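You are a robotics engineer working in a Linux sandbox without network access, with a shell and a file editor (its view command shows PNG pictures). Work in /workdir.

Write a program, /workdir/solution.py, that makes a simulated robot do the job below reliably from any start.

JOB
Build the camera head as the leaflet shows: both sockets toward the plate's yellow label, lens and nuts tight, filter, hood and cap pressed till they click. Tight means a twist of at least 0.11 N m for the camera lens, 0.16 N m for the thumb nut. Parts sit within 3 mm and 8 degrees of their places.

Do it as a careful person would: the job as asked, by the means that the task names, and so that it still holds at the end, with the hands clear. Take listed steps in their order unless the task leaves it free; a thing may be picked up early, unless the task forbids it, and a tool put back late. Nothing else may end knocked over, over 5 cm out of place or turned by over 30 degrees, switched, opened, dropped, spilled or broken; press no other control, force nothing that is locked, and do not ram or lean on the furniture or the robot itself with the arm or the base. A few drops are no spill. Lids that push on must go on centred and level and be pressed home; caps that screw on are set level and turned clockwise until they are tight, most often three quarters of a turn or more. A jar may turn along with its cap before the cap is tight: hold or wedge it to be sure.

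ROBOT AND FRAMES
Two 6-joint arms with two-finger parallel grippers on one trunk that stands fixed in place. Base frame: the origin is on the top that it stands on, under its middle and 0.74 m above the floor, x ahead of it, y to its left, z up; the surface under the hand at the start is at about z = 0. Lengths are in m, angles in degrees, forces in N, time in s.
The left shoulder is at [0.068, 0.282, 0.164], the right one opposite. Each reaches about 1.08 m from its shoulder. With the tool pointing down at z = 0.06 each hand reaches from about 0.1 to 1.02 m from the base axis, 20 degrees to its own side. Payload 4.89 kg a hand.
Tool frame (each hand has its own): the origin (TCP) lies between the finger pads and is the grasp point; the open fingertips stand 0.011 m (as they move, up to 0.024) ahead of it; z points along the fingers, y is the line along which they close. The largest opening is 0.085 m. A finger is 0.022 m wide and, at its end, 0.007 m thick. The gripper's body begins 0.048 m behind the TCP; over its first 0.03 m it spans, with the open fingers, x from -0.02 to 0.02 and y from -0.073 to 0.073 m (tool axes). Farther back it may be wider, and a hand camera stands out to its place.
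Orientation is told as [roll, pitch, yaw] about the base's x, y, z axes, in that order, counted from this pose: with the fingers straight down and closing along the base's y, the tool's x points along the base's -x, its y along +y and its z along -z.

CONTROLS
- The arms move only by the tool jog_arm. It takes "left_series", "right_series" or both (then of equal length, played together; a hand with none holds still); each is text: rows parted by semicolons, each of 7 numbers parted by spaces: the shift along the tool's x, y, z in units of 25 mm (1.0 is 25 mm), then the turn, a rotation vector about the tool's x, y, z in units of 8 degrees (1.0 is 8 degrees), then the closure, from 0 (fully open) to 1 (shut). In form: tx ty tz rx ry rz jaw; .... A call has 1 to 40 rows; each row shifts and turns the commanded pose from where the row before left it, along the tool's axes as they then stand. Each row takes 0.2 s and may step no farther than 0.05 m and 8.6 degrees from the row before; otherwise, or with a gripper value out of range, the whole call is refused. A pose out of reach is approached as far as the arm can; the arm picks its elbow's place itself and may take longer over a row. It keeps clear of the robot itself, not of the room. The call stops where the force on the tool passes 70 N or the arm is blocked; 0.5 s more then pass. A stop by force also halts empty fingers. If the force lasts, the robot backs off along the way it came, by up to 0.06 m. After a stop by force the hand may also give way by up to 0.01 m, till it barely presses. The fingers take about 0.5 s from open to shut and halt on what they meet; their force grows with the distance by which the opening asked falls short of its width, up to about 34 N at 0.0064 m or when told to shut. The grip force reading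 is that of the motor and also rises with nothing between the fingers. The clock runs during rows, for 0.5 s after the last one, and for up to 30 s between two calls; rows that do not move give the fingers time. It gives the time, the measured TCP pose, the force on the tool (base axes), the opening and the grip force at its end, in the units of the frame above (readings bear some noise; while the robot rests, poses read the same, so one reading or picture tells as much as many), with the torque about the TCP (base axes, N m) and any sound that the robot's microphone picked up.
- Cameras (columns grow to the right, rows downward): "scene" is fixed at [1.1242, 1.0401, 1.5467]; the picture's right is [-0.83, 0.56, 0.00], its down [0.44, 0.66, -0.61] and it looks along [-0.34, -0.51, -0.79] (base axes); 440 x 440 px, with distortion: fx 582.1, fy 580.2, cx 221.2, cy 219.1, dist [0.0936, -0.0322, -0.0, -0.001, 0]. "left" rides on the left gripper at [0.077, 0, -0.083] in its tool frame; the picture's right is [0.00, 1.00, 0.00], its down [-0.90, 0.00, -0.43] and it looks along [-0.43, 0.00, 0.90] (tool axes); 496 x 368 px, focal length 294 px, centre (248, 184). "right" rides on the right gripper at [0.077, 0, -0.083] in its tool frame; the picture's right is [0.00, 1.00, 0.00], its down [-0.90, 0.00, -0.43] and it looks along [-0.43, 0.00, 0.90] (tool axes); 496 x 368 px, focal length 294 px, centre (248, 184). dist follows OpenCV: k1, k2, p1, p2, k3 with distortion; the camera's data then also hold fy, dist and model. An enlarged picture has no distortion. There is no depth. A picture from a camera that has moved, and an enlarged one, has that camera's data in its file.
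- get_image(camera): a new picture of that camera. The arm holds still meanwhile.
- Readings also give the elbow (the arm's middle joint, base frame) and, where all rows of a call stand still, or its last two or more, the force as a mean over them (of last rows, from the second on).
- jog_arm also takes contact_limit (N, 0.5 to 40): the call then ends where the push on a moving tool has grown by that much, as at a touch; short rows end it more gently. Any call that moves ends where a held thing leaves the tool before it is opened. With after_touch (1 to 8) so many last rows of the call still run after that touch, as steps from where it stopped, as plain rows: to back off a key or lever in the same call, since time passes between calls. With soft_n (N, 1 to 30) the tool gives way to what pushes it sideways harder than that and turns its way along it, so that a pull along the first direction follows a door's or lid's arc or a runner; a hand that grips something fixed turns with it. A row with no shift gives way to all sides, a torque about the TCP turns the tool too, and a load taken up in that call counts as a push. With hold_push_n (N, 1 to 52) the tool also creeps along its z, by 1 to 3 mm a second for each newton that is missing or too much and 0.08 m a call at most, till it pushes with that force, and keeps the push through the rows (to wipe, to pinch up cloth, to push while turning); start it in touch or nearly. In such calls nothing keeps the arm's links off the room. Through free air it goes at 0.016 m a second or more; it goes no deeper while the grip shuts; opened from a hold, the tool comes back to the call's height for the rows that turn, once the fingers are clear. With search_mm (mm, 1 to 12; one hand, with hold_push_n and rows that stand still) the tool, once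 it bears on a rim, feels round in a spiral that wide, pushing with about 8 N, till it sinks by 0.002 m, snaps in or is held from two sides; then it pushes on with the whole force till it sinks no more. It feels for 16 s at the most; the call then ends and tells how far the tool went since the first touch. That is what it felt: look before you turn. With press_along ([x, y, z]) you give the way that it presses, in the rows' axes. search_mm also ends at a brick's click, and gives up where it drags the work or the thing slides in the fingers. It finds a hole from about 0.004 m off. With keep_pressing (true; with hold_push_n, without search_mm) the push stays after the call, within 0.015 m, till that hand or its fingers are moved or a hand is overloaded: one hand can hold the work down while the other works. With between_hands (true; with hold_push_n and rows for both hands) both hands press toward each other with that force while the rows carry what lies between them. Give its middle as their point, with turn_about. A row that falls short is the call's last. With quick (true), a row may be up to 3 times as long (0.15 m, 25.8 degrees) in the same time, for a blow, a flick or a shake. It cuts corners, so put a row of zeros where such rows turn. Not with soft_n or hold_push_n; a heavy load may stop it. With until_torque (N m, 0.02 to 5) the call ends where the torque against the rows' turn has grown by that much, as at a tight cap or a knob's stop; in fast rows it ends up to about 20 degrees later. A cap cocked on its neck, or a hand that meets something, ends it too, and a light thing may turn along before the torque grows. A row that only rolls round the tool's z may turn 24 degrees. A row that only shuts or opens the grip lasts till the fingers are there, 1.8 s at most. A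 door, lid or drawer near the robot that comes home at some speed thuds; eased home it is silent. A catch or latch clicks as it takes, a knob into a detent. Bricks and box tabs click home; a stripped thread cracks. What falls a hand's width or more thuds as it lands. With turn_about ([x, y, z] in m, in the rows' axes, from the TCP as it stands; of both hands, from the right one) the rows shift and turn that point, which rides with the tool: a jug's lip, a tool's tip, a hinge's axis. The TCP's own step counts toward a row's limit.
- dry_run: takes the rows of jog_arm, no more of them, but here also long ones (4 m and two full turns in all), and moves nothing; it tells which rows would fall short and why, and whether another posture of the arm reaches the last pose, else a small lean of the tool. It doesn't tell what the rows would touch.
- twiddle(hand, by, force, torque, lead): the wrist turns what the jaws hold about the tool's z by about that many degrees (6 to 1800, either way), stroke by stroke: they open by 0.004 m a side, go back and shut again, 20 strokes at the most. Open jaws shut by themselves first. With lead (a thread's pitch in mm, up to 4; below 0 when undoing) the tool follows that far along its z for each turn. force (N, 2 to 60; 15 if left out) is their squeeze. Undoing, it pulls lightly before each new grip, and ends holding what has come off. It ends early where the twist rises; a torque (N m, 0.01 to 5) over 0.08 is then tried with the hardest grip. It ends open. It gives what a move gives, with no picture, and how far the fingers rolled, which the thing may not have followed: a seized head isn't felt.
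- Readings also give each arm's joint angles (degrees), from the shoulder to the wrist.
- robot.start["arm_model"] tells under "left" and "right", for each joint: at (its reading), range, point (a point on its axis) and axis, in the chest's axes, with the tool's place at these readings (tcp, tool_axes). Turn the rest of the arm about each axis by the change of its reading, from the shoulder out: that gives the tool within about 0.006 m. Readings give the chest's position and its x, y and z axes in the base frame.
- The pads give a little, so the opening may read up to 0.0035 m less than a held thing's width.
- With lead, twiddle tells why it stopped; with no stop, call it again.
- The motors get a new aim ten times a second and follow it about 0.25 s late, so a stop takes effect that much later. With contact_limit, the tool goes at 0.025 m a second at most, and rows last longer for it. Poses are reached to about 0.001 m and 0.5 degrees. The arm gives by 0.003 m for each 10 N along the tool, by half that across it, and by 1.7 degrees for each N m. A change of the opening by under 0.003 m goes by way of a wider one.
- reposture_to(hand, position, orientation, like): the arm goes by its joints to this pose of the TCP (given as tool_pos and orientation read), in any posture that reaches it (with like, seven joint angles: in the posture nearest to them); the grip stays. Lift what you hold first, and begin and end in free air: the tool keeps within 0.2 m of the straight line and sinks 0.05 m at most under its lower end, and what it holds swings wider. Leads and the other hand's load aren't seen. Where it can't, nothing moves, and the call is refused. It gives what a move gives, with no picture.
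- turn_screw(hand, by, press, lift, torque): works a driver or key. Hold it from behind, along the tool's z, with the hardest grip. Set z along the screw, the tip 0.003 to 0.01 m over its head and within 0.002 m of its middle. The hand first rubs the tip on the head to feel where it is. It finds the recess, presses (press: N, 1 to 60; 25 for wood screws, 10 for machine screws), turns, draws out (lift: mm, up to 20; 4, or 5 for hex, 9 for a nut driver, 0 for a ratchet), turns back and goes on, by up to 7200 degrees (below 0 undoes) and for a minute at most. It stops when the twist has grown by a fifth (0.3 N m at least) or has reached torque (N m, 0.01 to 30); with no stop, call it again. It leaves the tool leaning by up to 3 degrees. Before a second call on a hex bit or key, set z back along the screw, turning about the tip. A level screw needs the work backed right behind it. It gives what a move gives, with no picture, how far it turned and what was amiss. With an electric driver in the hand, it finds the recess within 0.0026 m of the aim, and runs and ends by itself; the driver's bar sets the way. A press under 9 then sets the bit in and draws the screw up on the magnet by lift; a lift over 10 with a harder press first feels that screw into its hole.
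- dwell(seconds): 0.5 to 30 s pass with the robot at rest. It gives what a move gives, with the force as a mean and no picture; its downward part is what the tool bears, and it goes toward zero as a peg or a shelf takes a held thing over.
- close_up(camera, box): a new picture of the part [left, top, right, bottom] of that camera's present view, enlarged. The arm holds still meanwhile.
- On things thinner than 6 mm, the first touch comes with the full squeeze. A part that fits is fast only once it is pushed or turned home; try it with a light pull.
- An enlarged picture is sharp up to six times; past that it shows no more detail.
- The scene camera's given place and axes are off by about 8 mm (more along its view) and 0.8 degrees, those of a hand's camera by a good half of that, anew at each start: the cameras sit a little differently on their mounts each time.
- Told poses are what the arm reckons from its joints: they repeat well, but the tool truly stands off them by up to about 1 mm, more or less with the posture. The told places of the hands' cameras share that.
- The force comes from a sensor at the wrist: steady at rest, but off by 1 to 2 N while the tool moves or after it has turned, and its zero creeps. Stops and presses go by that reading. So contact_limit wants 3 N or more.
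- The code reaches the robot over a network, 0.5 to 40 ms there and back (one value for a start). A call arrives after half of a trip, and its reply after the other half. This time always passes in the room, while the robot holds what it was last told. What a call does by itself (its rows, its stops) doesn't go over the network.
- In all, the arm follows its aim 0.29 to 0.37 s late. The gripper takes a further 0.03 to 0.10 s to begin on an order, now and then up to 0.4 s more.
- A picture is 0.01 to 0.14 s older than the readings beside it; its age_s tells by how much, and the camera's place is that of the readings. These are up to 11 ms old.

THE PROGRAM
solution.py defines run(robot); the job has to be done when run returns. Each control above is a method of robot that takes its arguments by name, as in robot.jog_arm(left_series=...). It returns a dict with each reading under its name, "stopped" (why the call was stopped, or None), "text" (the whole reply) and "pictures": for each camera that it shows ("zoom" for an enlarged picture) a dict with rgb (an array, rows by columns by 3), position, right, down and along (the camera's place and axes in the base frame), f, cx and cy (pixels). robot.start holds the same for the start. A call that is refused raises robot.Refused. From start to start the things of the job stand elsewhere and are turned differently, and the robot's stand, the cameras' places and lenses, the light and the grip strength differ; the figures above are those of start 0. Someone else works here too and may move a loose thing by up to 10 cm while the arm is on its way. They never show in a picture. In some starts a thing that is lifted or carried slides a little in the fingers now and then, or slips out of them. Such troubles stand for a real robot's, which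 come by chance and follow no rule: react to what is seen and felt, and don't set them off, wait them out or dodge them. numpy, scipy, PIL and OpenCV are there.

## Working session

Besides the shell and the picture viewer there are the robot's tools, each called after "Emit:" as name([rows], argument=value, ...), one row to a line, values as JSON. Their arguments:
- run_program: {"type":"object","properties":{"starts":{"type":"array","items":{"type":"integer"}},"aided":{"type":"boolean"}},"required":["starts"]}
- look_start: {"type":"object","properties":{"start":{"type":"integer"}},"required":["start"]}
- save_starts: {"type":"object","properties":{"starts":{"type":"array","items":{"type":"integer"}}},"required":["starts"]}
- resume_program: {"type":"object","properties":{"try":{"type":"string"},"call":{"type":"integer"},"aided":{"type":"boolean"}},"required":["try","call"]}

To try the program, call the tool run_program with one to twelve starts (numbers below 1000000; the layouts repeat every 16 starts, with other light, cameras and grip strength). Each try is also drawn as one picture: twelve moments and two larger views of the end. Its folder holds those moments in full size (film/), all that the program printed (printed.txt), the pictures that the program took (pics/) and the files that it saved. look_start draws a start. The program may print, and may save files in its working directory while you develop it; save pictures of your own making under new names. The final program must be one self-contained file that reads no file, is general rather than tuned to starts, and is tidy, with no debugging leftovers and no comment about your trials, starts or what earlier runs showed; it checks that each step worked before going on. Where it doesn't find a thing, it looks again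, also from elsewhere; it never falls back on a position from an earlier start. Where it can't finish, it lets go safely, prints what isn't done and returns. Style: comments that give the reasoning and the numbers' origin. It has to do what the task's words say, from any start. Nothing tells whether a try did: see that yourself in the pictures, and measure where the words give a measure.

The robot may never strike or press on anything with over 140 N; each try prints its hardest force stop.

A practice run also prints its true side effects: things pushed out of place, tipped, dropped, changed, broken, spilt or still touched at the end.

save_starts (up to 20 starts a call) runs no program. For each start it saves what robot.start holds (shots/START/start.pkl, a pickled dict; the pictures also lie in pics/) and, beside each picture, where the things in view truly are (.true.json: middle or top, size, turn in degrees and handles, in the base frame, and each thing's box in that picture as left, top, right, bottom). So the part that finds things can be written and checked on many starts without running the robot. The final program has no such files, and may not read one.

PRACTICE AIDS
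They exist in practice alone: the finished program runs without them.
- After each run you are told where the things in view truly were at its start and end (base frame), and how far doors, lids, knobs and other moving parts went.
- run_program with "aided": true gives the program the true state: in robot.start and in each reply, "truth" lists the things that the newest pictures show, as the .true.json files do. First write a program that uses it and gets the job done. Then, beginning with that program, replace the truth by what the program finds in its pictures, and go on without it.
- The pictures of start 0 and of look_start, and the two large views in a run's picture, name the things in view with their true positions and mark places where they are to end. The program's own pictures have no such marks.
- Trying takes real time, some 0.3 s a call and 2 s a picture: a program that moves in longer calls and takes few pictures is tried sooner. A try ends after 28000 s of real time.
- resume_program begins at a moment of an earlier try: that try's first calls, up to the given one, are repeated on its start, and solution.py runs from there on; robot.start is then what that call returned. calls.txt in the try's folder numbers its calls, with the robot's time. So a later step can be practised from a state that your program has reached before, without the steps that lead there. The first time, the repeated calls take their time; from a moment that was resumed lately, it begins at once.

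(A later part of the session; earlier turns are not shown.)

Emit:
run_program(starts=[667,668,669,670,671,672,673,674,675,676,677,678])

```text
start 667: the program ran to its end; ended at 1104 s after 387 calls; force stops 0; side effects: none; picture: runs/059_start667/film.png
truly, at the start (base frame, m): head plate middle [0.481, 0.109, 0.065], turned 65.0 degrees; inspection camera middle [0.478, -0.081, 0.024], turned 109.0 degrees; line laser middle [0.586, 0.244, 0.023], turned 97.0 degrees; line laser middle [0.652, 0.245, 0.023], turned 93.0 degrees; spacer tube middle [0.4, -0.225, 0.05], turned 90.0 degrees; spacer tube middle [0.4, -0.17, 0.05], turned 90.0 degrees; spacer tube middle [0.4, -0.115, 0.05], turned 90.0 degrees; ring light middle [0.416, 0.309, 0.009], turned 95.0 degrees; diffuser ring middle [0.483, 0.48, 0.005], turned 93.0 degrees; camera lens middle [0.508, -0.151, 0.023], turned 86.0 degrees; lens filter middle [0.488, -0.213, 0.008], turned 124.0 degrees; lens hood middle [0.637, -0.231, 0.016], turned 84.0 degrees; lens cap middle [0.594, -0.143, 0.006], turned 73.0 degrees; thumb nut middle [0.554, 0.292, 0.007], turned 109.0 degrees; thumb nut middle [0.615, 0.294, 0.007], turned 109.0 degrees; thumb nut middle [0.648, 0.416, 0.007], turned 107.0 degrees
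truly, at the end (base frame, m): head plate middle [0.481, 0.11, 0.065], turned 54.0 degrees; inspection camera middle [0.486, 0.106, 0.038], turned 55.0 degrees; line laser middle [0.487, 0.173, 0.037], turned -69.0 degrees; line laser middle [0.423, 0.084, 0.037], turned 47.0 degrees; spacer tube middle [0.538, 0.136, 0.055], turned 119.0 degrees; spacer tube middle [0.43, 0.147, 0.055], turned 154.0 degrees; spacer tube middle [0.474, 0.048, 0.055], turned 104.0 degrees; ring light middle [0.481, 0.11, 0.106], turned 54.0 degrees; diffuser ring middle [0.472, 0.116, 0.119], turned 54.0 degrees; camera lens middle [0.481, 0.11, 0.081], turned -132.0 degrees; lens filter middle [0.481, 0.11, 0.106], turned 151.0 degrees; lens hood middle [0.481, 0.11, 0.126], turned 118.0 degrees; lens cap middle [0.481, 0.11, 0.141], turned 66.0 degrees; thumb nut middle [0.538, 0.136, 0.131], turned 76.0 degrees; thumb nut middle [0.43, 0.147, 0.131], turned 73.0 degrees; thumb nut middle [0.474, 0.048, 0.131], turned 45.0 degrees
The camera head is built.

start 668: the program ran to its end; ended at 1072 s after 391 calls; force stops 0; side effects: none; picture: runs/059_start668/film.png
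truly, at the start (base frame, m): head plate middle [0.474, 0.071, 0.065], turned 92.0 degrees; inspection camera middle [0.505, -0.072, 0.024], turned 131.0 degrees; line laser middle [0.626, 0.149, 0.023], turned 83.0 degrees; line laser middle [0.648, 0.27, 0.023], turned 72.0 degrees; spacer tube middle [0.4, -0.225, 0.05], turned 90.0 degrees; spacer tube middle [0.4, -0.17, 0.05], turned 90.0 degrees; spacer tube middle [0.4, -0.115, 0.05], turned 90.0 degrees; ring light middle [0.487, 0.272, 0.009], turned 110.0 degrees; diffuser ring middle [0.455, 0.473, 0.005], turned 91.0 degrees; camera lens middle [0.491, -0.166, 0.023], turned 78.0 degrees; lens filter middle [0.506, -0.258, 0.008], turned 73.0 degrees; lens hood middle [0.582, -0.183, 0.016], turned 81.0 degrees; lens cap middle [0.655, -0.083, 0.006], turned 93.0 degrees; thumb nut middle [0.61, 0.369, 0.007], turned 112.0 degrees; thumb nut middle [0.594, 0.425, 0.007], turned 80.0 degrees; thumb nut middle [0.659, 0.414, 0.007], turned 84.0 degrees
truly, at the end (base frame, m): head plate middle [0.472, 0.071, 0.065], turned 85.0 degrees; inspection camera middle [0.479, 0.07, 0.038], turned 85.0 degrees; line laser middle [0.446, 0.128, 0.037], turned 107.0 degrees; line laser middle [0.436, 0.019, 0.037], turned 16.0 degrees; spacer tube middle [0.498, 0.014, 0.055], turned 115.0 degrees; spacer tube middle [0.41, 0.077, 0.055], turned 153.0 degrees; spacer tube middle [0.509, 0.122, 0.055], turned 104.0 degrees; ring light middle [0.473, 0.07, 0.106], turned 85.0 degrees; diffuser ring middle [0.463, 0.071, 0.119], turned 85.0 degrees; camera lens middle [0.472, 0.071, 0.081], turned 161.0 degrees; lens filter middle [0.472, 0.071, 0.106], turned 107.0 degrees; lens hood middle [0.472, 0.071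, 0.126], turned 102.0 degrees; lens cap middle [0.473, 0.071, 0.141], turned 137.0 degrees; thumb nut middle [0.509, 0.122, 0.131], turned 31.0 degrees; thumb nut middle [0.41, 0.077, 0.131], turned -15.0 degrees; thumb nut middle [0.499, 0.014, 0.131], turned -9.0 degrees
The camera head is built.

start 669: the program ran to its end; ended at 1343 s after 479 calls; force stops 0; side effects: none; picture: runs/059_start669/film.png
truly, at the start (base frame, m): head plate middle [0.446, 0.104, 0.065], turned 83.0 degrees; inspection camera middle [0.602, 0.018, 0.024], turned 134.0 degrees; line laser middle [0.658, 0.142, 0.023], turned 94.0 degrees; line laser middle [0.597, 0.235, 0.023], turned 111.0 degrees; spacer tube middle [0.4, -0.225, 0.05], turned 90.0 degrees; spacer tube middle [0.4, -0.17, 0.05], turned 90.0 degrees; spacer tube middle [0.4, -0.115, 0.05], turned 90.0 degrees; ring light middle [0.461, 0.3, 0.009], turned 90.0 degrees; diffuser ring middle [0.383, 0.449, 0.005], turned 87.0 degrees; camera lens middle [0.456, -0.069, 0.023], turned 122.0 degrees; lens filter middle [0.497, -0.209, 0.008], turned 128.0 degrees; lens hood middle [0.605, -0.178, 0.016], turned 115.0 degrees; lens cap middle [0.561, -0.084, 0.006], turned 72.0 degrees; thumb nut middle [0.576, 0.286, 0.007], turned 118.0 degrees; thumb nut middle [0.649, 0.394, 0.007], turned 83.0 degrees; thumb nut middle [0.497, 0.541, 0.007], turned 80.0 degrees
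truly, at the end (base frame, m): head plate middle [0.445, 0.104, 0.065], turned 81.0 degrees; inspection camera middle [0.453, 0.103, 0.038], turned 81.0 degrees; line laser middle [0.424, 0.163, 0.037], turned -66.0 degrees; line laser middle [0.405, 0.055, 0.037], turned -119.0 degrees; spacer tube middle [0.467, 0.045, 0.055], turned 116.0 degrees; spacer tube middle [0.384, 0.114, 0.055], turned 160.0 degrees; spacer tube middle [0.486, 0.152, 0.055], turned 105.0 degrees; ring light middle [0.446, 0.103, 0.106], turned 81.0 degrees; diffuser ring middle [0.448, 0.095, 0.119], turned -159.0 degrees; camera lens middle [0.446, 0.104, 0.081], turned -109.0 degrees; lens filter middle [0.446, 0.104, 0.106], turned 157.0 degrees; lens hood middle [0.446, 0.104, 0.126], turned 146.0 degrees; lens cap middle [0.446, 0.104, 0.141], turned 63.0 degrees; thumb nut middle [0.485, 0.153, 0.131], turned 58.0 degrees; thumb nut middle [0.468, 0.045, 0.131], turned 135.0 degrees; thumb nut middle [0.383, 0.114, 0.131], turned -138.0 degrees
The camera head is built.

start 670: the program ran to its end; ended at 1629 s after 587 calls; force stops 0; side effects: none; picture: runs/059_start670/film.png
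truly, at the start (base frame, m): head plate middle [0.512, 0.097, 0.065], turned 81.0 degrees; inspection camera middle [0.484, -0.042, 0.024], turned 99.0 degrees; line laser middle [0.57, 0.227, 0.023], turned 114.0 degrees; line laser middle [0.516, 0.238, 0.023], turned 60.0 degrees; spacer tube middle [0.4, -0.225, 0.05], turned 90.0 degrees; spacer tube middle [0.4, -0.17, 0.05], turned 90.0 degrees; spacer tube middle [0.4, -0.115, 0.05], turned 90.0 degrees; ring light middle [0.413, 0.318, 0.009], turned 91.0 degrees; diffuser ring middle [0.41, 0.508, 0.005], turned 108.0 degrees; camera lens middle [0.493, -0.128, 0.023], turned 101.0 degrees; lens filter middle [0.477, -0.227, 0.008], turned 91.0 degrees; lens hood middle [0.632, -0.233, 0.016], turned 115.0 degrees; lens cap middle [0.604, -0.127, 0.006], turned 71.0 degrees; thumb nut middle [0.539, 0.4, 0.007], turned 60.0 degrees; thumb nut middle [0.65, 0.322, 0.007], turned 93.0 degrees; thumb nut middle [0.587, 0.35, 0.007], turned 91.0 degrees
truly, at the end (base frame, m): head plate middle [0.512, 0.098, 0.065], turned 76.0 degrees; inspection camera middle [0.519, 0.096, 0.038], turned 77.0 degrees; line laser middle [0.469, 0.052, 0.037], turned -109.0 degrees; line laser middle [0.494, 0.158, 0.037], turned 10.0 degrees; spacer tube middle [0.451, 0.113, 0.055], turned 86.0 degrees; spacer tube middle [0.53, 0.037, 0.055], turned 106.0 degrees; spacer tube middle [0.555, 0.143, 0.055], turned 99.0 degrees; ring light middle [0.513, 0.097, 0.106], turned 76.0 degrees; diffuser ring middle [0.518, 0.105, 0.119], turned -44.0 degrees; camera lens middle [0.512, 0.098, 0.081], turned -132.0 degrees; lens filter middle [0.512, 0.098, 0.106], turned 125.0 degrees; lens hood middle [0.512, 0.098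, 0.126], turned 143.0 degrees; lens cap middle [0.512, 0.098, 0.141], turned 116.0 degrees; thumb nut middle [0.53, 0.037, 0.131], turned -17.0 degrees; thumb nut middle [0.556, 0.143, 0.131], turned 32.0 degrees; thumb nut middle [0.451, 0.113, 0.131], turned 22.0 degrees
Step 4: the laser slipped out of the fingers.
Step 7: the spacer slipped out of the fingers.
Step 9: the ring light slipped out of the fingers.
The camera head is built.

start 671: the program ran to its end; ended at 1060 s after 381 calls; force stops 0; side effects: none; picture: runs/059_start671/film.png
truly, at the start (base frame, m): head plate middle [0.465, 0.111, 0.065], turned 96.0 degrees; inspection camera middle [0.416, -0.033, 0.024], turned 95.0 degrees; line laser middle [0.651, 0.117, 0.023], turned 91.0 degrees; line laser middle [0.611, 0.289, 0.023], turned 83.0 degrees; spacer tube middle [0.4, -0.225, 0.05], turned 90.0 degrees; spacer tube middle [0.4, -0.17, 0.05], turned 90.0 degrees; spacer tube middle [0.4, -0.115, 0.05], turned 90.0 degrees; ring light middle [0.452, 0.301, 0.009], turned 83.0 degrees; diffuser ring middle [0.4, 0.491, 0.005], turned 71.0 degrees; camera lens middle [0.528, -0.052, 0.023], turned 95.0 degrees; lens filter middle [0.526, -0.27, 0.008], turned 97.0 degrees; lens hood middle [0.533, -0.19, 0.016], turned 93.0 degrees; lens cap middle [0.635, -0.123, 0.006], turned 74.0 degrees; thumb nut middle [0.655, 0.345, 0.007], turned 90.0 degrees; thumb nut middle [0.53, 0.447, 0.007], turned 97.0 degrees; thumb nut middle [0.579, 0.454, 0.007], turned 111.0 degrees
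truly, at the end (base frame, m): head plate middle [0.463, 0.112, 0.065], turned 90.0 degrees; inspection camera middle [0.47, 0.112, 0.038], turned 90.0 degrees; line laser middle [0.431, 0.166, 0.037], turned 121.0 degrees; line laser middle [0.432, 0.057, 0.037], turned -147.0 degrees; spacer tube middle [0.4, 0.112, 0.055], turned 170.0 degrees; spacer tube middle [0.495, 0.057, 0.055], turned 109.0 degrees; spacer tube middle [0.494, 0.166, 0.055], turned 111.0 degrees; ring light middle [0.464, 0.112, 0.106], turned 90.0 degrees; diffuser ring middle [0.454, 0.112, 0.119], turned 90.0 degrees; camera lens middle [0.463, 0.112, 0.081], turned -148.0 degrees; lens filter middle [0.463, 0.112, 0.106], turned 137.0 degrees; lens hood middle [0.463, 0.112, 0.126], turned 123.0 degrees; lens cap middle [0.463, 0.112, 0.141], turned 65.0 degrees; thumb nut middle [0.494, 0.057, 0.131], turned 4.0 degrees; thumb nut middle [0.4, 0.112, 0.131], turned -9.0 degrees; thumb nut middle [0.495, 0.166, 0.131], turned 4.0 degrees
The camera head is built.

start 672: the program ran to its end; ended at 1260 s after 448 calls; force stops 0; side effects: none; picture: runs/059_start672/film.png
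truly, at the start (base frame, m): head plate middle [0.511, 0.132, 0.065], turned 91.0 degrees; inspection camera middle [0.42, -0.025, 0.024], turned 128.0 degrees; line laser middle [0.624, 0.244, 0.023], turned 63.0 degrees; line laser middle [0.562, 0.301, 0.023], turned 67.0 degrees; spacer tube middle [0.4, -0.225, 0.05], turned 90.0 degrees; spacer tube middle [0.4, -0.17, 0.05], turned 90.0 degrees; spacer tube middle [0.4, -0.115, 0.05], turned 90.0 degrees; ring light middle [0.42, 0.299, 0.009], turned 94.0 degrees; diffuser ring middle [0.388, 0.503, 0.005], turned 79.0 degrees; camera lens middle [0.512, -0.047, 0.023], turned 58.0 degrees; lens filter middle [0.483, -0.242, 0.008], turned 69.0 degrees; lens hood middle [0.551, -0.174, 0.016], turned 107.0 degrees; lens cap middle [0.635, -0.024, 0.006], turned 68.0 degrees; thumb nut middle [0.642, 0.349, 0.007], turned 65.0 degrees; thumb nut middle [0.504, 0.46, 0.007], turned 110.0 degrees; thumb nut middle [0.578, 0.416, 0.007], turned 79.0 degrees
truly, at the end (base frame, m): head plate middle [0.51, 0.132, 0.065], turned 88.0 degrees; inspection camera middle [0.517, 0.132, 0.038], turned 88.0 degrees; line laser middle [0.477, 0.079, 0.037], turned 21.0 degrees; line laser middle [0.48, 0.188, 0.037], turned 75.0 degrees; spacer tube middle [0.448, 0.134, 0.055], turned 168.0 degrees; spacer tube middle [0.54, 0.077, 0.055], turned 108.0 degrees; spacer tube middle [0.544, 0.186, 0.055], turned 108.0 degrees; ring light middle [0.511, 0.132, 0.106], turned 88.0 degrees; diffuser ring middle [0.515, 0.141, 0.119], turned -32.0 degrees; camera lens middle [0.51, 0.132, 0.081], turned -180.0 degrees; lens filter middle [0.51, 0.132, 0.106], turned 99.0 degrees; lens hood middle [0.51, 0.132, 0.126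], turned 137.0 degrees; lens cap middle [0.511, 0.132, 0.141], turned 115.0 degrees; thumb nut middle [0.544, 0.186, 0.131], turned 6.0 degrees; thumb nut middle [0.54, 0.077, 0.131], turned 18.0 degrees; thumb nut middle [0.447, 0.134, 0.131], turned -3.0 degrees
Step 1: the camera is not where it was.
The camera head is built.

start 673: the program ran to its end; ended at 1063 s after 388 calls; force stops 0; side effects: none; picture: runs/059_start673/film.png
truly, at the start (base frame, m): head plate middle [0.504, 0.11, 0.065], turned 92.0 degrees; inspection camera middle [0.594, -0.012, 0.024], turned 90.0 degrees; line laser middle [0.635, 0.127, 0.023], turned 55.0 degrees; line laser middle [0.584, 0.285, 0.023], turned 95.0 degrees; spacer tube middle [0.4, -0.225, 0.05], turned 90.0 degrees; spacer tube middle [0.4, -0.17, 0.05], turned 90.0 degrees; spacer tube middle [0.4, -0.115, 0.05], turned 90.0 degrees; ring light middle [0.423, 0.318, 0.009], turned 92.0 degrees; diffuser ring middle [0.447, 0.487, 0.005], turned 86.0 degrees; camera lens middle [0.522, -0.061, 0.023], turned 65.0 degrees; lens filter middle [0.536, -0.218, 0.008], turned 81.0 degrees; lens hood middle [0.66, -0.086, 0.016], turned 87.0 degrees; lens cap middle [0.54, -0.132, 0.006], turned 91.0 degrees; thumb nut middle [0.539, 0.234, 0.007], turned 69.0 degrees; thumb nut middle [0.621, 0.326, 0.007], turned 60.0 degrees; thumb nut middle [0.62, 0.4, 0.007], turned 91.0 degrees
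truly, at the end (base frame, m): head plate middle [0.503, 0.11, 0.065], turned 89.0 degrees; inspection camera middle [0.51, 0.11, 0.038], turned 90.0 degrees; line laser middle [0.472, 0.165, 0.037], turned 84.0 degrees; line laser middle [0.471, 0.056, 0.037], turned 44.0 degrees; spacer tube middle [0.44, 0.111, 0.055], turned 169.0 degrees; spacer tube middle [0.534, 0.055, 0.055], turned 104.0 degrees; spacer tube middle [0.535, 0.164, 0.055], turned 105.0 degrees; ring light middle [0.503, 0.109, 0.106], turned 89.0 degrees; diffuser ring middle [0.493, 0.11, 0.119], turned 89.0 degrees; camera lens middle [0.503, 0.11, 0.081], turned -176.0 degrees; lens filter middle [0.503, 0.11, 0.106], turned 105.0 degrees; lens hood middle [0.503, 0.11, 0.126], turned 105.0 degrees; lens cap middle [0.503, 0.11, 0.141], turned 139.0 degrees; thumb nut middle [0.535, 0.164, 0.131], turned -6.0 degrees; thumb nut middle [0.534, 0.055, 0.131], turned -16.0 degrees; thumb nut middle [0.44, 0.111, 0.131], turned 6.0 degrees
The camera head is built.

start 674: the program ran to its end; ended at 1153 s after 466 calls; force stops 0; side effects: none; picture: runs/059_start674/film.png
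truly, at the start (base frame, m): head plate middle [0.45, 0.118, 0.065], turned 81.0 degrees; inspection camera middle [0.624, -0.006, 0.024], turned 105.0 degrees; line laser middle [0.592, 0.223, 0.023], turned 103.0 degrees; line laser middle [0.605, 0.182, 0.023], turned 95.0 degrees; spacer tube middle [0.4, -0.225, 0.05], turned 90.0 degrees; spacer tube middle [0.4, -0.17, 0.05], turned 90.0 degrees; spacer tube middle [0.4, -0.115, 0.05], turned 90.0 degrees; ring light middle [0.439, 0.318, 0.009], turned 92.0 degrees; diffuser ring middle [0.364, 0.49, 0.005], turned 114.0 degrees; camera lens middle [0.503, -0.07, 0.023], turned 121.0 degrees; lens filter middle [0.479, -0.276, 0.008], turned 102.0 degrees; lens hood middle [0.577, -0.185, 0.016], turned 77.0 degrees; lens cap middle [0.577, -0.084, 0.006], turned 89.0 degrees; thumb nut middle [0.657, 0.366, 0.007], turned 100.0 degrees; thumb nut middle [0.548, 0.39, 0.007], turned 110.0 degrees; thumb nut middle [0.534, 0.521, 0.007], turned 80.0 degrees
truly, at the end (base frame, m): head plate middle [0.448, 0.118, 0.065], turned 79.0 degrees; inspection camera middle [0.455, 0.117, 0.038], turned 80.0 degrees; line laser middle [0.427, 0.178, 0.037], turned 136.0 degrees; line laser middle [0.407, 0.071, 0.037], turned 54.0 degrees; spacer tube middle [0.469, 0.059, 0.055], turned 115.0 degrees; spacer tube middle [0.387, 0.13, 0.055], turned 159.0 degrees; spacer tube middle [0.49, 0.167, 0.055], turned 109.0 degrees; ring light middle [0.449, 0.118, 0.106], turned 79.0 degrees; diffuser ring middle [0.453, 0.11, 0.119], turned -161.0 degrees; camera lens middle [0.448, 0.119, 0.081], turned -105.0 degrees; lens filter middle [0.448, 0.119, 0.106], turned 139.0 degrees; lens hood middle [0.448,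 0.119, 0.126], turned 105.0 degrees; lens cap middle [0.448, 0.119, 0.141], turned 145.0 degrees; thumb nut middle [0.469, 0.059, 0.131], turned 18.0 degrees; thumb nut middle [0.49, 0.166, 0.131], turned 46.0 degrees; thumb nut middle [0.387, 0.13, 0.131], turned -8.0 degrees
Step 4: the laser does not go onto its seat.
The camera head is built.

start 675: the program ran to its end; ended at 1087 s after 402 calls; force stops 0; side effects: none; picture: runs/059_start675/film.png
truly, at the start (base frame, m): head plate middle [0.49, 0.109, 0.065], turned 114.0 degrees; inspection camera middle [0.465, -0.054, 0.024], turned 98.0 degrees; line laser middle [0.634, 0.258, 0.023], turned 88.0 degrees; line laser middle [0.652, 0.218, 0.023], turned 54.0 degrees; spacer tube middle [0.4, -0.225, 0.05], turned 90.0 degrees; spacer tube middle [0.4, -0.17, 0.05], turned 90.0 degrees; spacer tube middle [0.4, -0.115, 0.05], turned 90.0 degrees; ring light middle [0.471, 0.307, 0.009], turned 80.0 degrees; diffuser ring middle [0.473, 0.509, 0.005], turned 87.0 degrees; camera lens middle [0.508, -0.14, 0.023], turned 74.0 degrees; lens filter middle [0.527, -0.268, 0.008], turned 106.0 degrees; lens hood middle [0.597, -0.205, 0.016], turned 117.0 degrees; lens cap middle [0.557, -0.058, 0.006], turned 68.0 degrees; thumb nut middle [0.656, 0.362, 0.007], turned 104.0 degrees; thumb nut middle [0.594, 0.373, 0.007], turned 76.0 degrees; thumb nut middle [0.603, 0.514, 0.007], turned 68.0 degrees
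truly, at the end (base frame, m): head plate middle [0.489, 0.11, 0.065], turned 109.0 degrees; inspection camera middle [0.495, 0.113, 0.038], turned 110.0 degrees; line laser middle [0.441, 0.152, 0.037], turned 107.0 degrees; line laser middle [0.477, 0.049, 0.037], turned 13.0 degrees; spacer tube middle [0.43, 0.09, 0.055], turned 170.0 degrees; spacer tube middle [0.537, 0.069, 0.055], turned 109.0 degrees; spacer tube middle [0.501, 0.172, 0.055], turned 109.0 degrees; ring light middle [0.489, 0.11, 0.106], turned 109.0 degrees; diffuser ring middle [0.491, 0.12, 0.119], turned -11.0 degrees; camera lens middle [0.489, 0.11, 0.081], turned 82.0 degrees; lens filter middle [0.489, 0.11, 0.106], turned 145.0 degrees; lens hood middle [0.489, 0.11, 0.126], turned 147.0 degrees; lens cap middle [0.489, 0.11, 0.141], turned 107.0 degrees; thumb nut middle [0.536, 0.069, 0.131], turned 14.0 degrees; thumb nut middle [0.429, 0.09, 0.131], turned -39.0 degrees; thumb nut middle [0.501, 0.172, 0.131], turned -34.0 degrees
Step 2: the lens did not come between the fingers.
The camera head is built.

start 676: the program ran to its end; ended at 1178 s after 451 calls; force stops 0; side effects: none; picture: runs/059_start676/film.png
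truly, at the start (base frame, m): head plate middle [0.463, 0.116, 0.065], turned 105.0 degrees; inspection camera middle [0.484, -0.035, 0.024], turned 97.0 degrees; line laser middle [0.615, 0.218, 0.023], turned 84.0 degrees; line laser middle [0.63, 0.279, 0.023], turned 121.0 degrees; spacer tube middle [0.4, -0.225, 0.05], turned 90.0 degrees; spacer tube middle [0.4, -0.17, 0.05], turned 90.0 degrees; spacer tube middle [0.4, -0.115, 0.05], turned 90.0 degrees; ring light middle [0.445, 0.316, 0.009], turned 91.0 degrees; diffuser ring middle [0.452, 0.5, 0.005], turned 126.0 degrees; camera lens middle [0.462, -0.148, 0.023], turned 88.0 degrees; lens filter middle [0.522, -0.229, 0.008], turned 106.0 degrees; lens hood middle [0.631, -0.187, 0.016], turned 92.0 degrees; lens cap middle [0.585, -0.075, 0.006], turned 94.0 degrees; thumb nut middle [0.552, 0.356, 0.007], turned 96.0 degrees; thumb nut middle [0.644, 0.409, 0.007], turned 105.0 degrees; thumb nut middle [0.621, 0.353, 0.007], turned 91.0 degrees
truly, at the end (base frame, m): head plate middle [0.46, 0.115, 0.065], turned 99.0 degrees; inspection camera middle [0.467, 0.116, 0.038], turned 99.0 degrees; line laser middle [0.437, 0.056, 0.037], turned 43.0 degrees; line laser middle [0.421, 0.164, 0.037], turned -48.0 degrees; spacer tube middle [0.5, 0.066, 0.055], turned 113.0 degrees; spacer tube middle [0.398, 0.106, 0.055], turned 159.0 degrees; spacer tube middle [0.483, 0.173, 0.055], turned 109.0 degrees; ring light middle [0.461, 0.115, 0.106], turned 99.0 degrees; diffuser ring middle [0.45, 0.114, 0.119], turned 99.0 degrees; camera lens middle [0.46, 0.115, 0.081], turned 118.0 degrees; lens filter middle [0.46, 0.115, 0.106], turned 140.0 degrees; lens hood middle [0.46, 0.115, 0.126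], turned 112.0 degrees; lens cap middle [0.46, 0.115, 0.141], turned 141.0 degrees; thumb nut middle [0.5, 0.066, 0.131], turned -6.0 degrees; thumb nut middle [0.398, 0.105, 0.131], turned 52.0 degrees; thumb nut middle [0.483, 0.173, 0.131], turned 17.0 degrees
Step 2: the lens did not come between the fingers.
The camera head is built.

start 677: the program ran to its end; ended at 1133 s after 407 calls; force stops 0; side effects: none; picture: runs/059_start677/film.png
truly, at the start (base frame, m): head plate middle [0.49, 0.08, 0.065], turned 103.0 degrees; inspection camera middle [0.498, -0.097, 0.024], turned 101.0 degrees; line laser middle [0.618, 0.172, 0.023], turned 84.0 degrees; line laser middle [0.619, 0.209, 0.023], turned 123.0 degrees; spacer tube middle [0.4, -0.225, 0.05], turned 90.0 degrees; spacer tube middle [0.4, -0.17, 0.05], turned 90.0 degrees; spacer tube middle [0.4, -0.115, 0.05], turned 90.0 degrees; ring light middle [0.422, 0.266, 0.009], turned 95.0 degrees; diffuser ring middle [0.356, 0.488, 0.005], turned 56.0 degrees; camera lens middle [0.49, -0.161, 0.023], turned 83.0 degrees; lens filter middle [0.495, -0.233, 0.008], turned 57.0 degrees; lens hood middle [0.63, -0.187, 0.016], turned 93.0 degrees; lens cap middle [0.633, -0.034, 0.006], turned 80.0 degrees; thumb nut middle [0.598, 0.316, 0.007], turned 59.0 degrees; thumb nut middle [0.523, 0.463, 0.007], turned 100.0 degrees; thumb nut middle [0.648, 0.396, 0.007], turned 77.0 degrees
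truly, at the end (base frame, m): head plate middle [0.489, 0.081, 0.065], turned 92.0 degrees; inspection camera middle [0.497, 0.081, 0.038], turned 93.0 degrees; line laser middle [0.46, 0.026, 0.037], turned -134.0 degrees; line laser middle [0.456, 0.135, 0.037], turned 135.0 degrees; spacer tube middle [0.523, 0.027, 0.055], turned 112.0 degrees; spacer tube middle [0.427, 0.079, 0.055], turned 152.0 degrees; spacer tube middle [0.519, 0.137, 0.055], turned 108.0 degrees; ring light middle [0.491, 0.081, 0.106], turned 92.0 degrees; diffuser ring middle [0.495, 0.09, 0.119], turned -28.0 degrees; camera lens middle [0.49, 0.081, 0.081], turned -174.0 degrees; lens filter middle [0.49, 0.081, 0.106], turned 88.0 degrees; lens hood middle [0.49, 0.081, 0.126], turned 118.0 degrees; lens cap middle [0.49, 0.081, 0.141], turned 121.0 degrees; thumb nut middle [0.427, 0.079, 0.131], turned -43.0 degrees; thumb nut middle [0.523, 0.028, 0.131], turned -10.0 degrees; thumb nut middle [0.519, 0.137, 0.131], turned 148.0 degrees
Step 11: the nut did not come between the fingers.
The camera head is built.

start 678: the program ran to its end; ended at 1401 s after 490 calls; force stops 0; side effects: none; picture: runs/059_start678/film.png
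truly, at the start (base frame, m): head plate middle [0.53, 0.095, 0.065], turned 72.0 degrees; inspection camera middle [0.463, -0.063, 0.024], turned 130.0 degrees; line laser middle [0.581, 0.234, 0.023], turned 87.0 degrees; line laser middle [0.496, 0.375, 0.023], turned 123.0 degrees; spacer tube middle [0.4, -0.225, 0.05], turned 90.0 degrees; spacer tube middle [0.4, -0.17, 0.05], turned 90.0 degrees; spacer tube middle [0.4, -0.115, 0.05], turned 90.0 degrees; ring light middle [0.417, 0.28, 0.009], turned 92.0 degrees; diffuser ring middle [0.481, 0.504, 0.005], turned 92.0 degrees; camera lens middle [0.525, -0.184, 0.023], turned 76.0 degrees; lens filter middle [0.563, -0.277, 0.008], turned 54.0 degrees; lens hood middle [0.643, -0.219, 0.016], turned 72.0 degrees; lens cap middle [0.593, -0.087, 0.006], turned 98.0 degrees; thumb nut middle [0.645, 0.332, 0.007], turned 83.0 degrees; thumb nut middle [0.6, 0.425, 0.007], turned 117.0 degrees; thumb nut middle [0.547, 0.336, 0.007], turned 106.0 degrees
truly, at the end (base frame, m): head plate middle [0.53, 0.095, 0.065], turned 71.0 degrees; inspection camera middle [0.536, 0.093, 0.038], turned 71.0 degrees; line laser middle [0.518, 0.157, 0.037], turned -82.0 degrees; line laser middle [0.482, 0.054, 0.037], turned 63.0 degrees; spacer tube middle [0.471, 0.116, 0.055], turned 161.0 degrees; spacer tube middle [0.541, 0.033, 0.055], turned 106.0 degrees; spacer tube middle [0.577, 0.136, 0.055], turned 101.0 degrees; ring light middle [0.531, 0.095, 0.106], turned 71.0 degrees; diffuser ring middle [0.521, 0.099, 0.119], turned 70.0 degrees; camera lens middle [0.53, 0.095, 0.081], turned -138.0 degrees; lens filter middle [0.53, 0.095, 0.106], turned 90.0 degrees; lens hood middle [0.53, 0.095,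 0.126], turned 103.0 degrees; lens cap middle [0.529, 0.095, 0.141], turned 79.0 degrees; thumb nut middle [0.577, 0.136, 0.131], turned 138.0 degrees; thumb nut middle [0.47, 0.116, 0.131], turned 162.0 degrees; thumb nut middle [0.541, 0.033, 0.131], turned 36.0 degrees
The camera head is built.
```

```bash
cd /workdir; cmp solution.py dev/final_f.py && echo same; ls runs/059_start670 runs/059_start670/film; grep -n twiddle runs/059_start670/calls.txt | cut -c1-300; for s in $(seq 667 678); do f=runs/059_start$s/calls.txt; echo "$s snap $(grep -c snap $f) pop $(grep -cw pop $f) crack $(grep -c crack $f) thud $(grep -c thud $f) twiddle $(grep -c twiddle $f) asked $(grep -c 'torque asked' $f)"; done
```

```text
same
runs/059_start670:
calls.txt
film
film.png
pics
printed.txt
solution.py

runs/059_start670/film:
00_0s.png
01_40s.png
02_74s.png
03_118s.png
04_268s.png
05_377s.png
06_482s.png
07_670s.png
08_923s.png
09_1221s.png
10_1387s.png
11_1629s.png
94:94 206.8 s twiddle
95:95 240.7 s twiddle
472:472 1153.8 s twiddle
473:473 1221.2 s twiddle
495:495 1316.7 s twiddle
496:496 1383.7 s twiddle
518:518 1478.7 s twiddle
519:519 1544.8 s twiddle
667 snap 0 pop 0 crack 0 thud 0 twiddle 8 asked 0
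668 snap 0 pop 0 crack 0 thud 0 twiddle 8 asked 0
669 snap 0 pop 0 crack 0 thud 0 twiddle 8 asked 0
670 snap 0 pop 0 crack 0 thud 0 twiddle 8 asked 0
671 snap 0 pop 0 crack 0 thud 0 twiddle 8 asked 0
672 snap 0 pop 0 crack 0 thud 0 twiddle 8 asked 0
673 snap 0 pop 0 crack 0 thud 0 twiddle 8 asked 0
674 snap 0 pop 0 crack 0 thud 0 twiddle 8 asked 0
675 snap 0 pop 0 crack 0 thud 0 twiddle 8 asked 0
676 snap 0 pop 0 crack 0 thud 0 twiddle 9 asked 0
677 snap 0 pop 0 crack 0 thud 0 twiddle 8 asked 0
678 snap 0 pop 0 crack 0 thud 0 twiddle 8 asked 0
```

View /workdir/runs/059_start670/film.png

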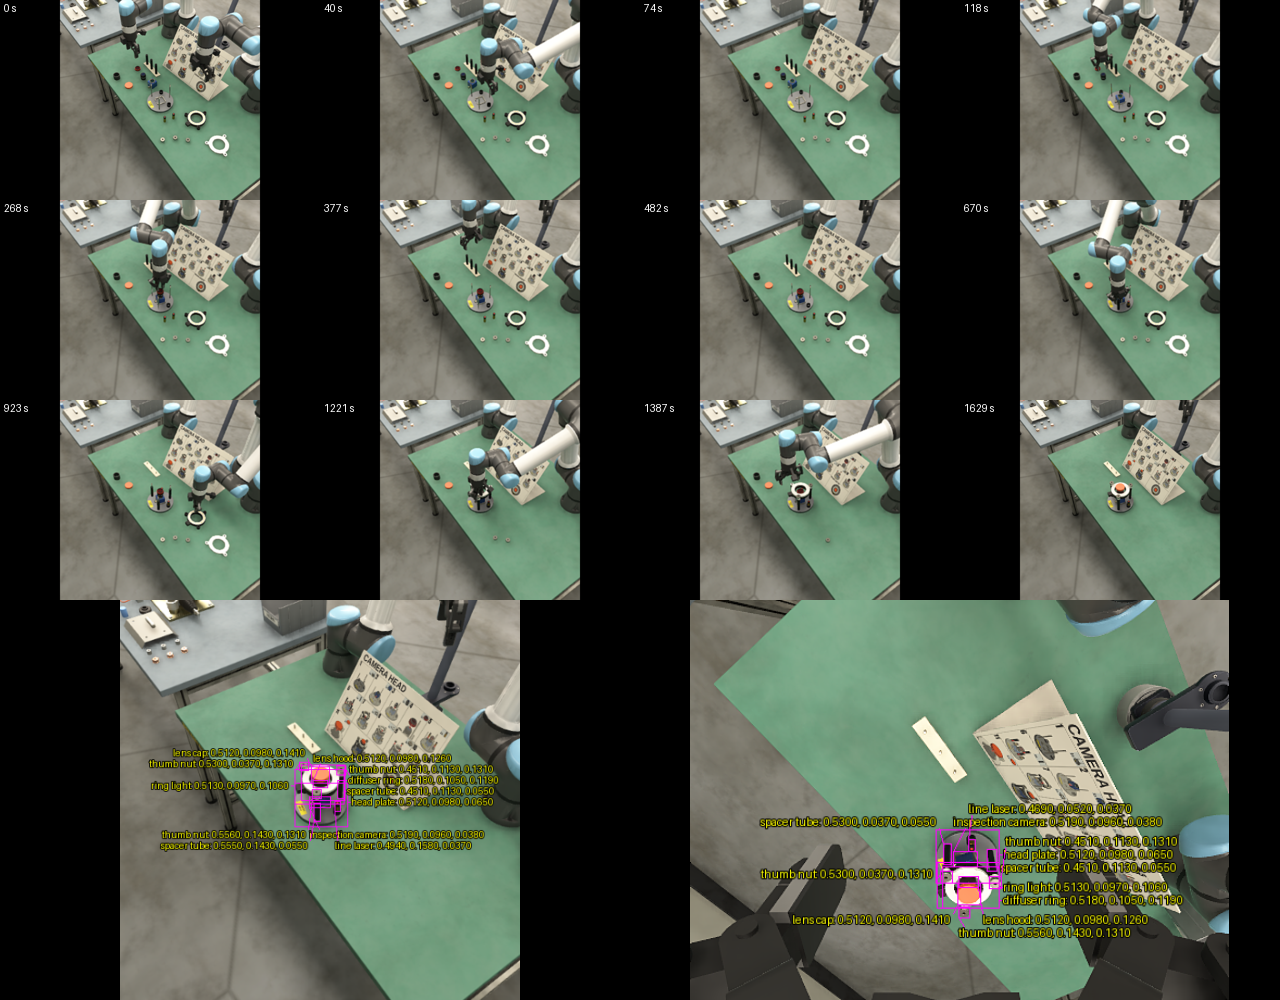

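```bash
cd /workdir; cmp solution.py runs/059_start670/solution.py && echo "same as tested"; grep -nE "torque asked|1\.33|def clicked|self\.catches" solution.py; grep -nE "torque=0\.|0\.11|0\.16" solution.py | head; echo ---; grep -niE "open\(|pickle|truth|imwrite|\.save\(|debug|trial|run [0-9]|start [0-9]|todo" solution.py; echo ---; cat runs/059_start6*/printed.txt | sort | uniq -c; wc -l solution.py
```

```text
same as tested
814:        self.catches = 0            # heard to take, less those heard to let go
829:        self.catches += heard.count("snap") - heard.count("pop")
1810:        torque = 1.33 * part.torque       # a third more than asked allows for the sensor
1816:        if "torque asked" not in (stopped or ""):
1819:    def clicked(self):
483:    width=36, tips=28, entry=62, seat=58, torque=0.11)
523:    width=25, tips=2.5, entry=STUD_TOP, seat=124, torque=0.16)
---
---
      1 Step 11: the nut did not come between the fingers.
      1 Step 1: the camera is not where it was.
      2 Step 2: the lens did not come between the fingers.
      1 Step 4: the laser does not go onto its seat.
      1 Step 4: the laser slipped out of the fingers.
      1 Step 7: the spacer slipped out of the fingers.
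      1 Step 9: the ring light slipped out of the fingers.
     12 The camera head is built.
1935 solution.py
```

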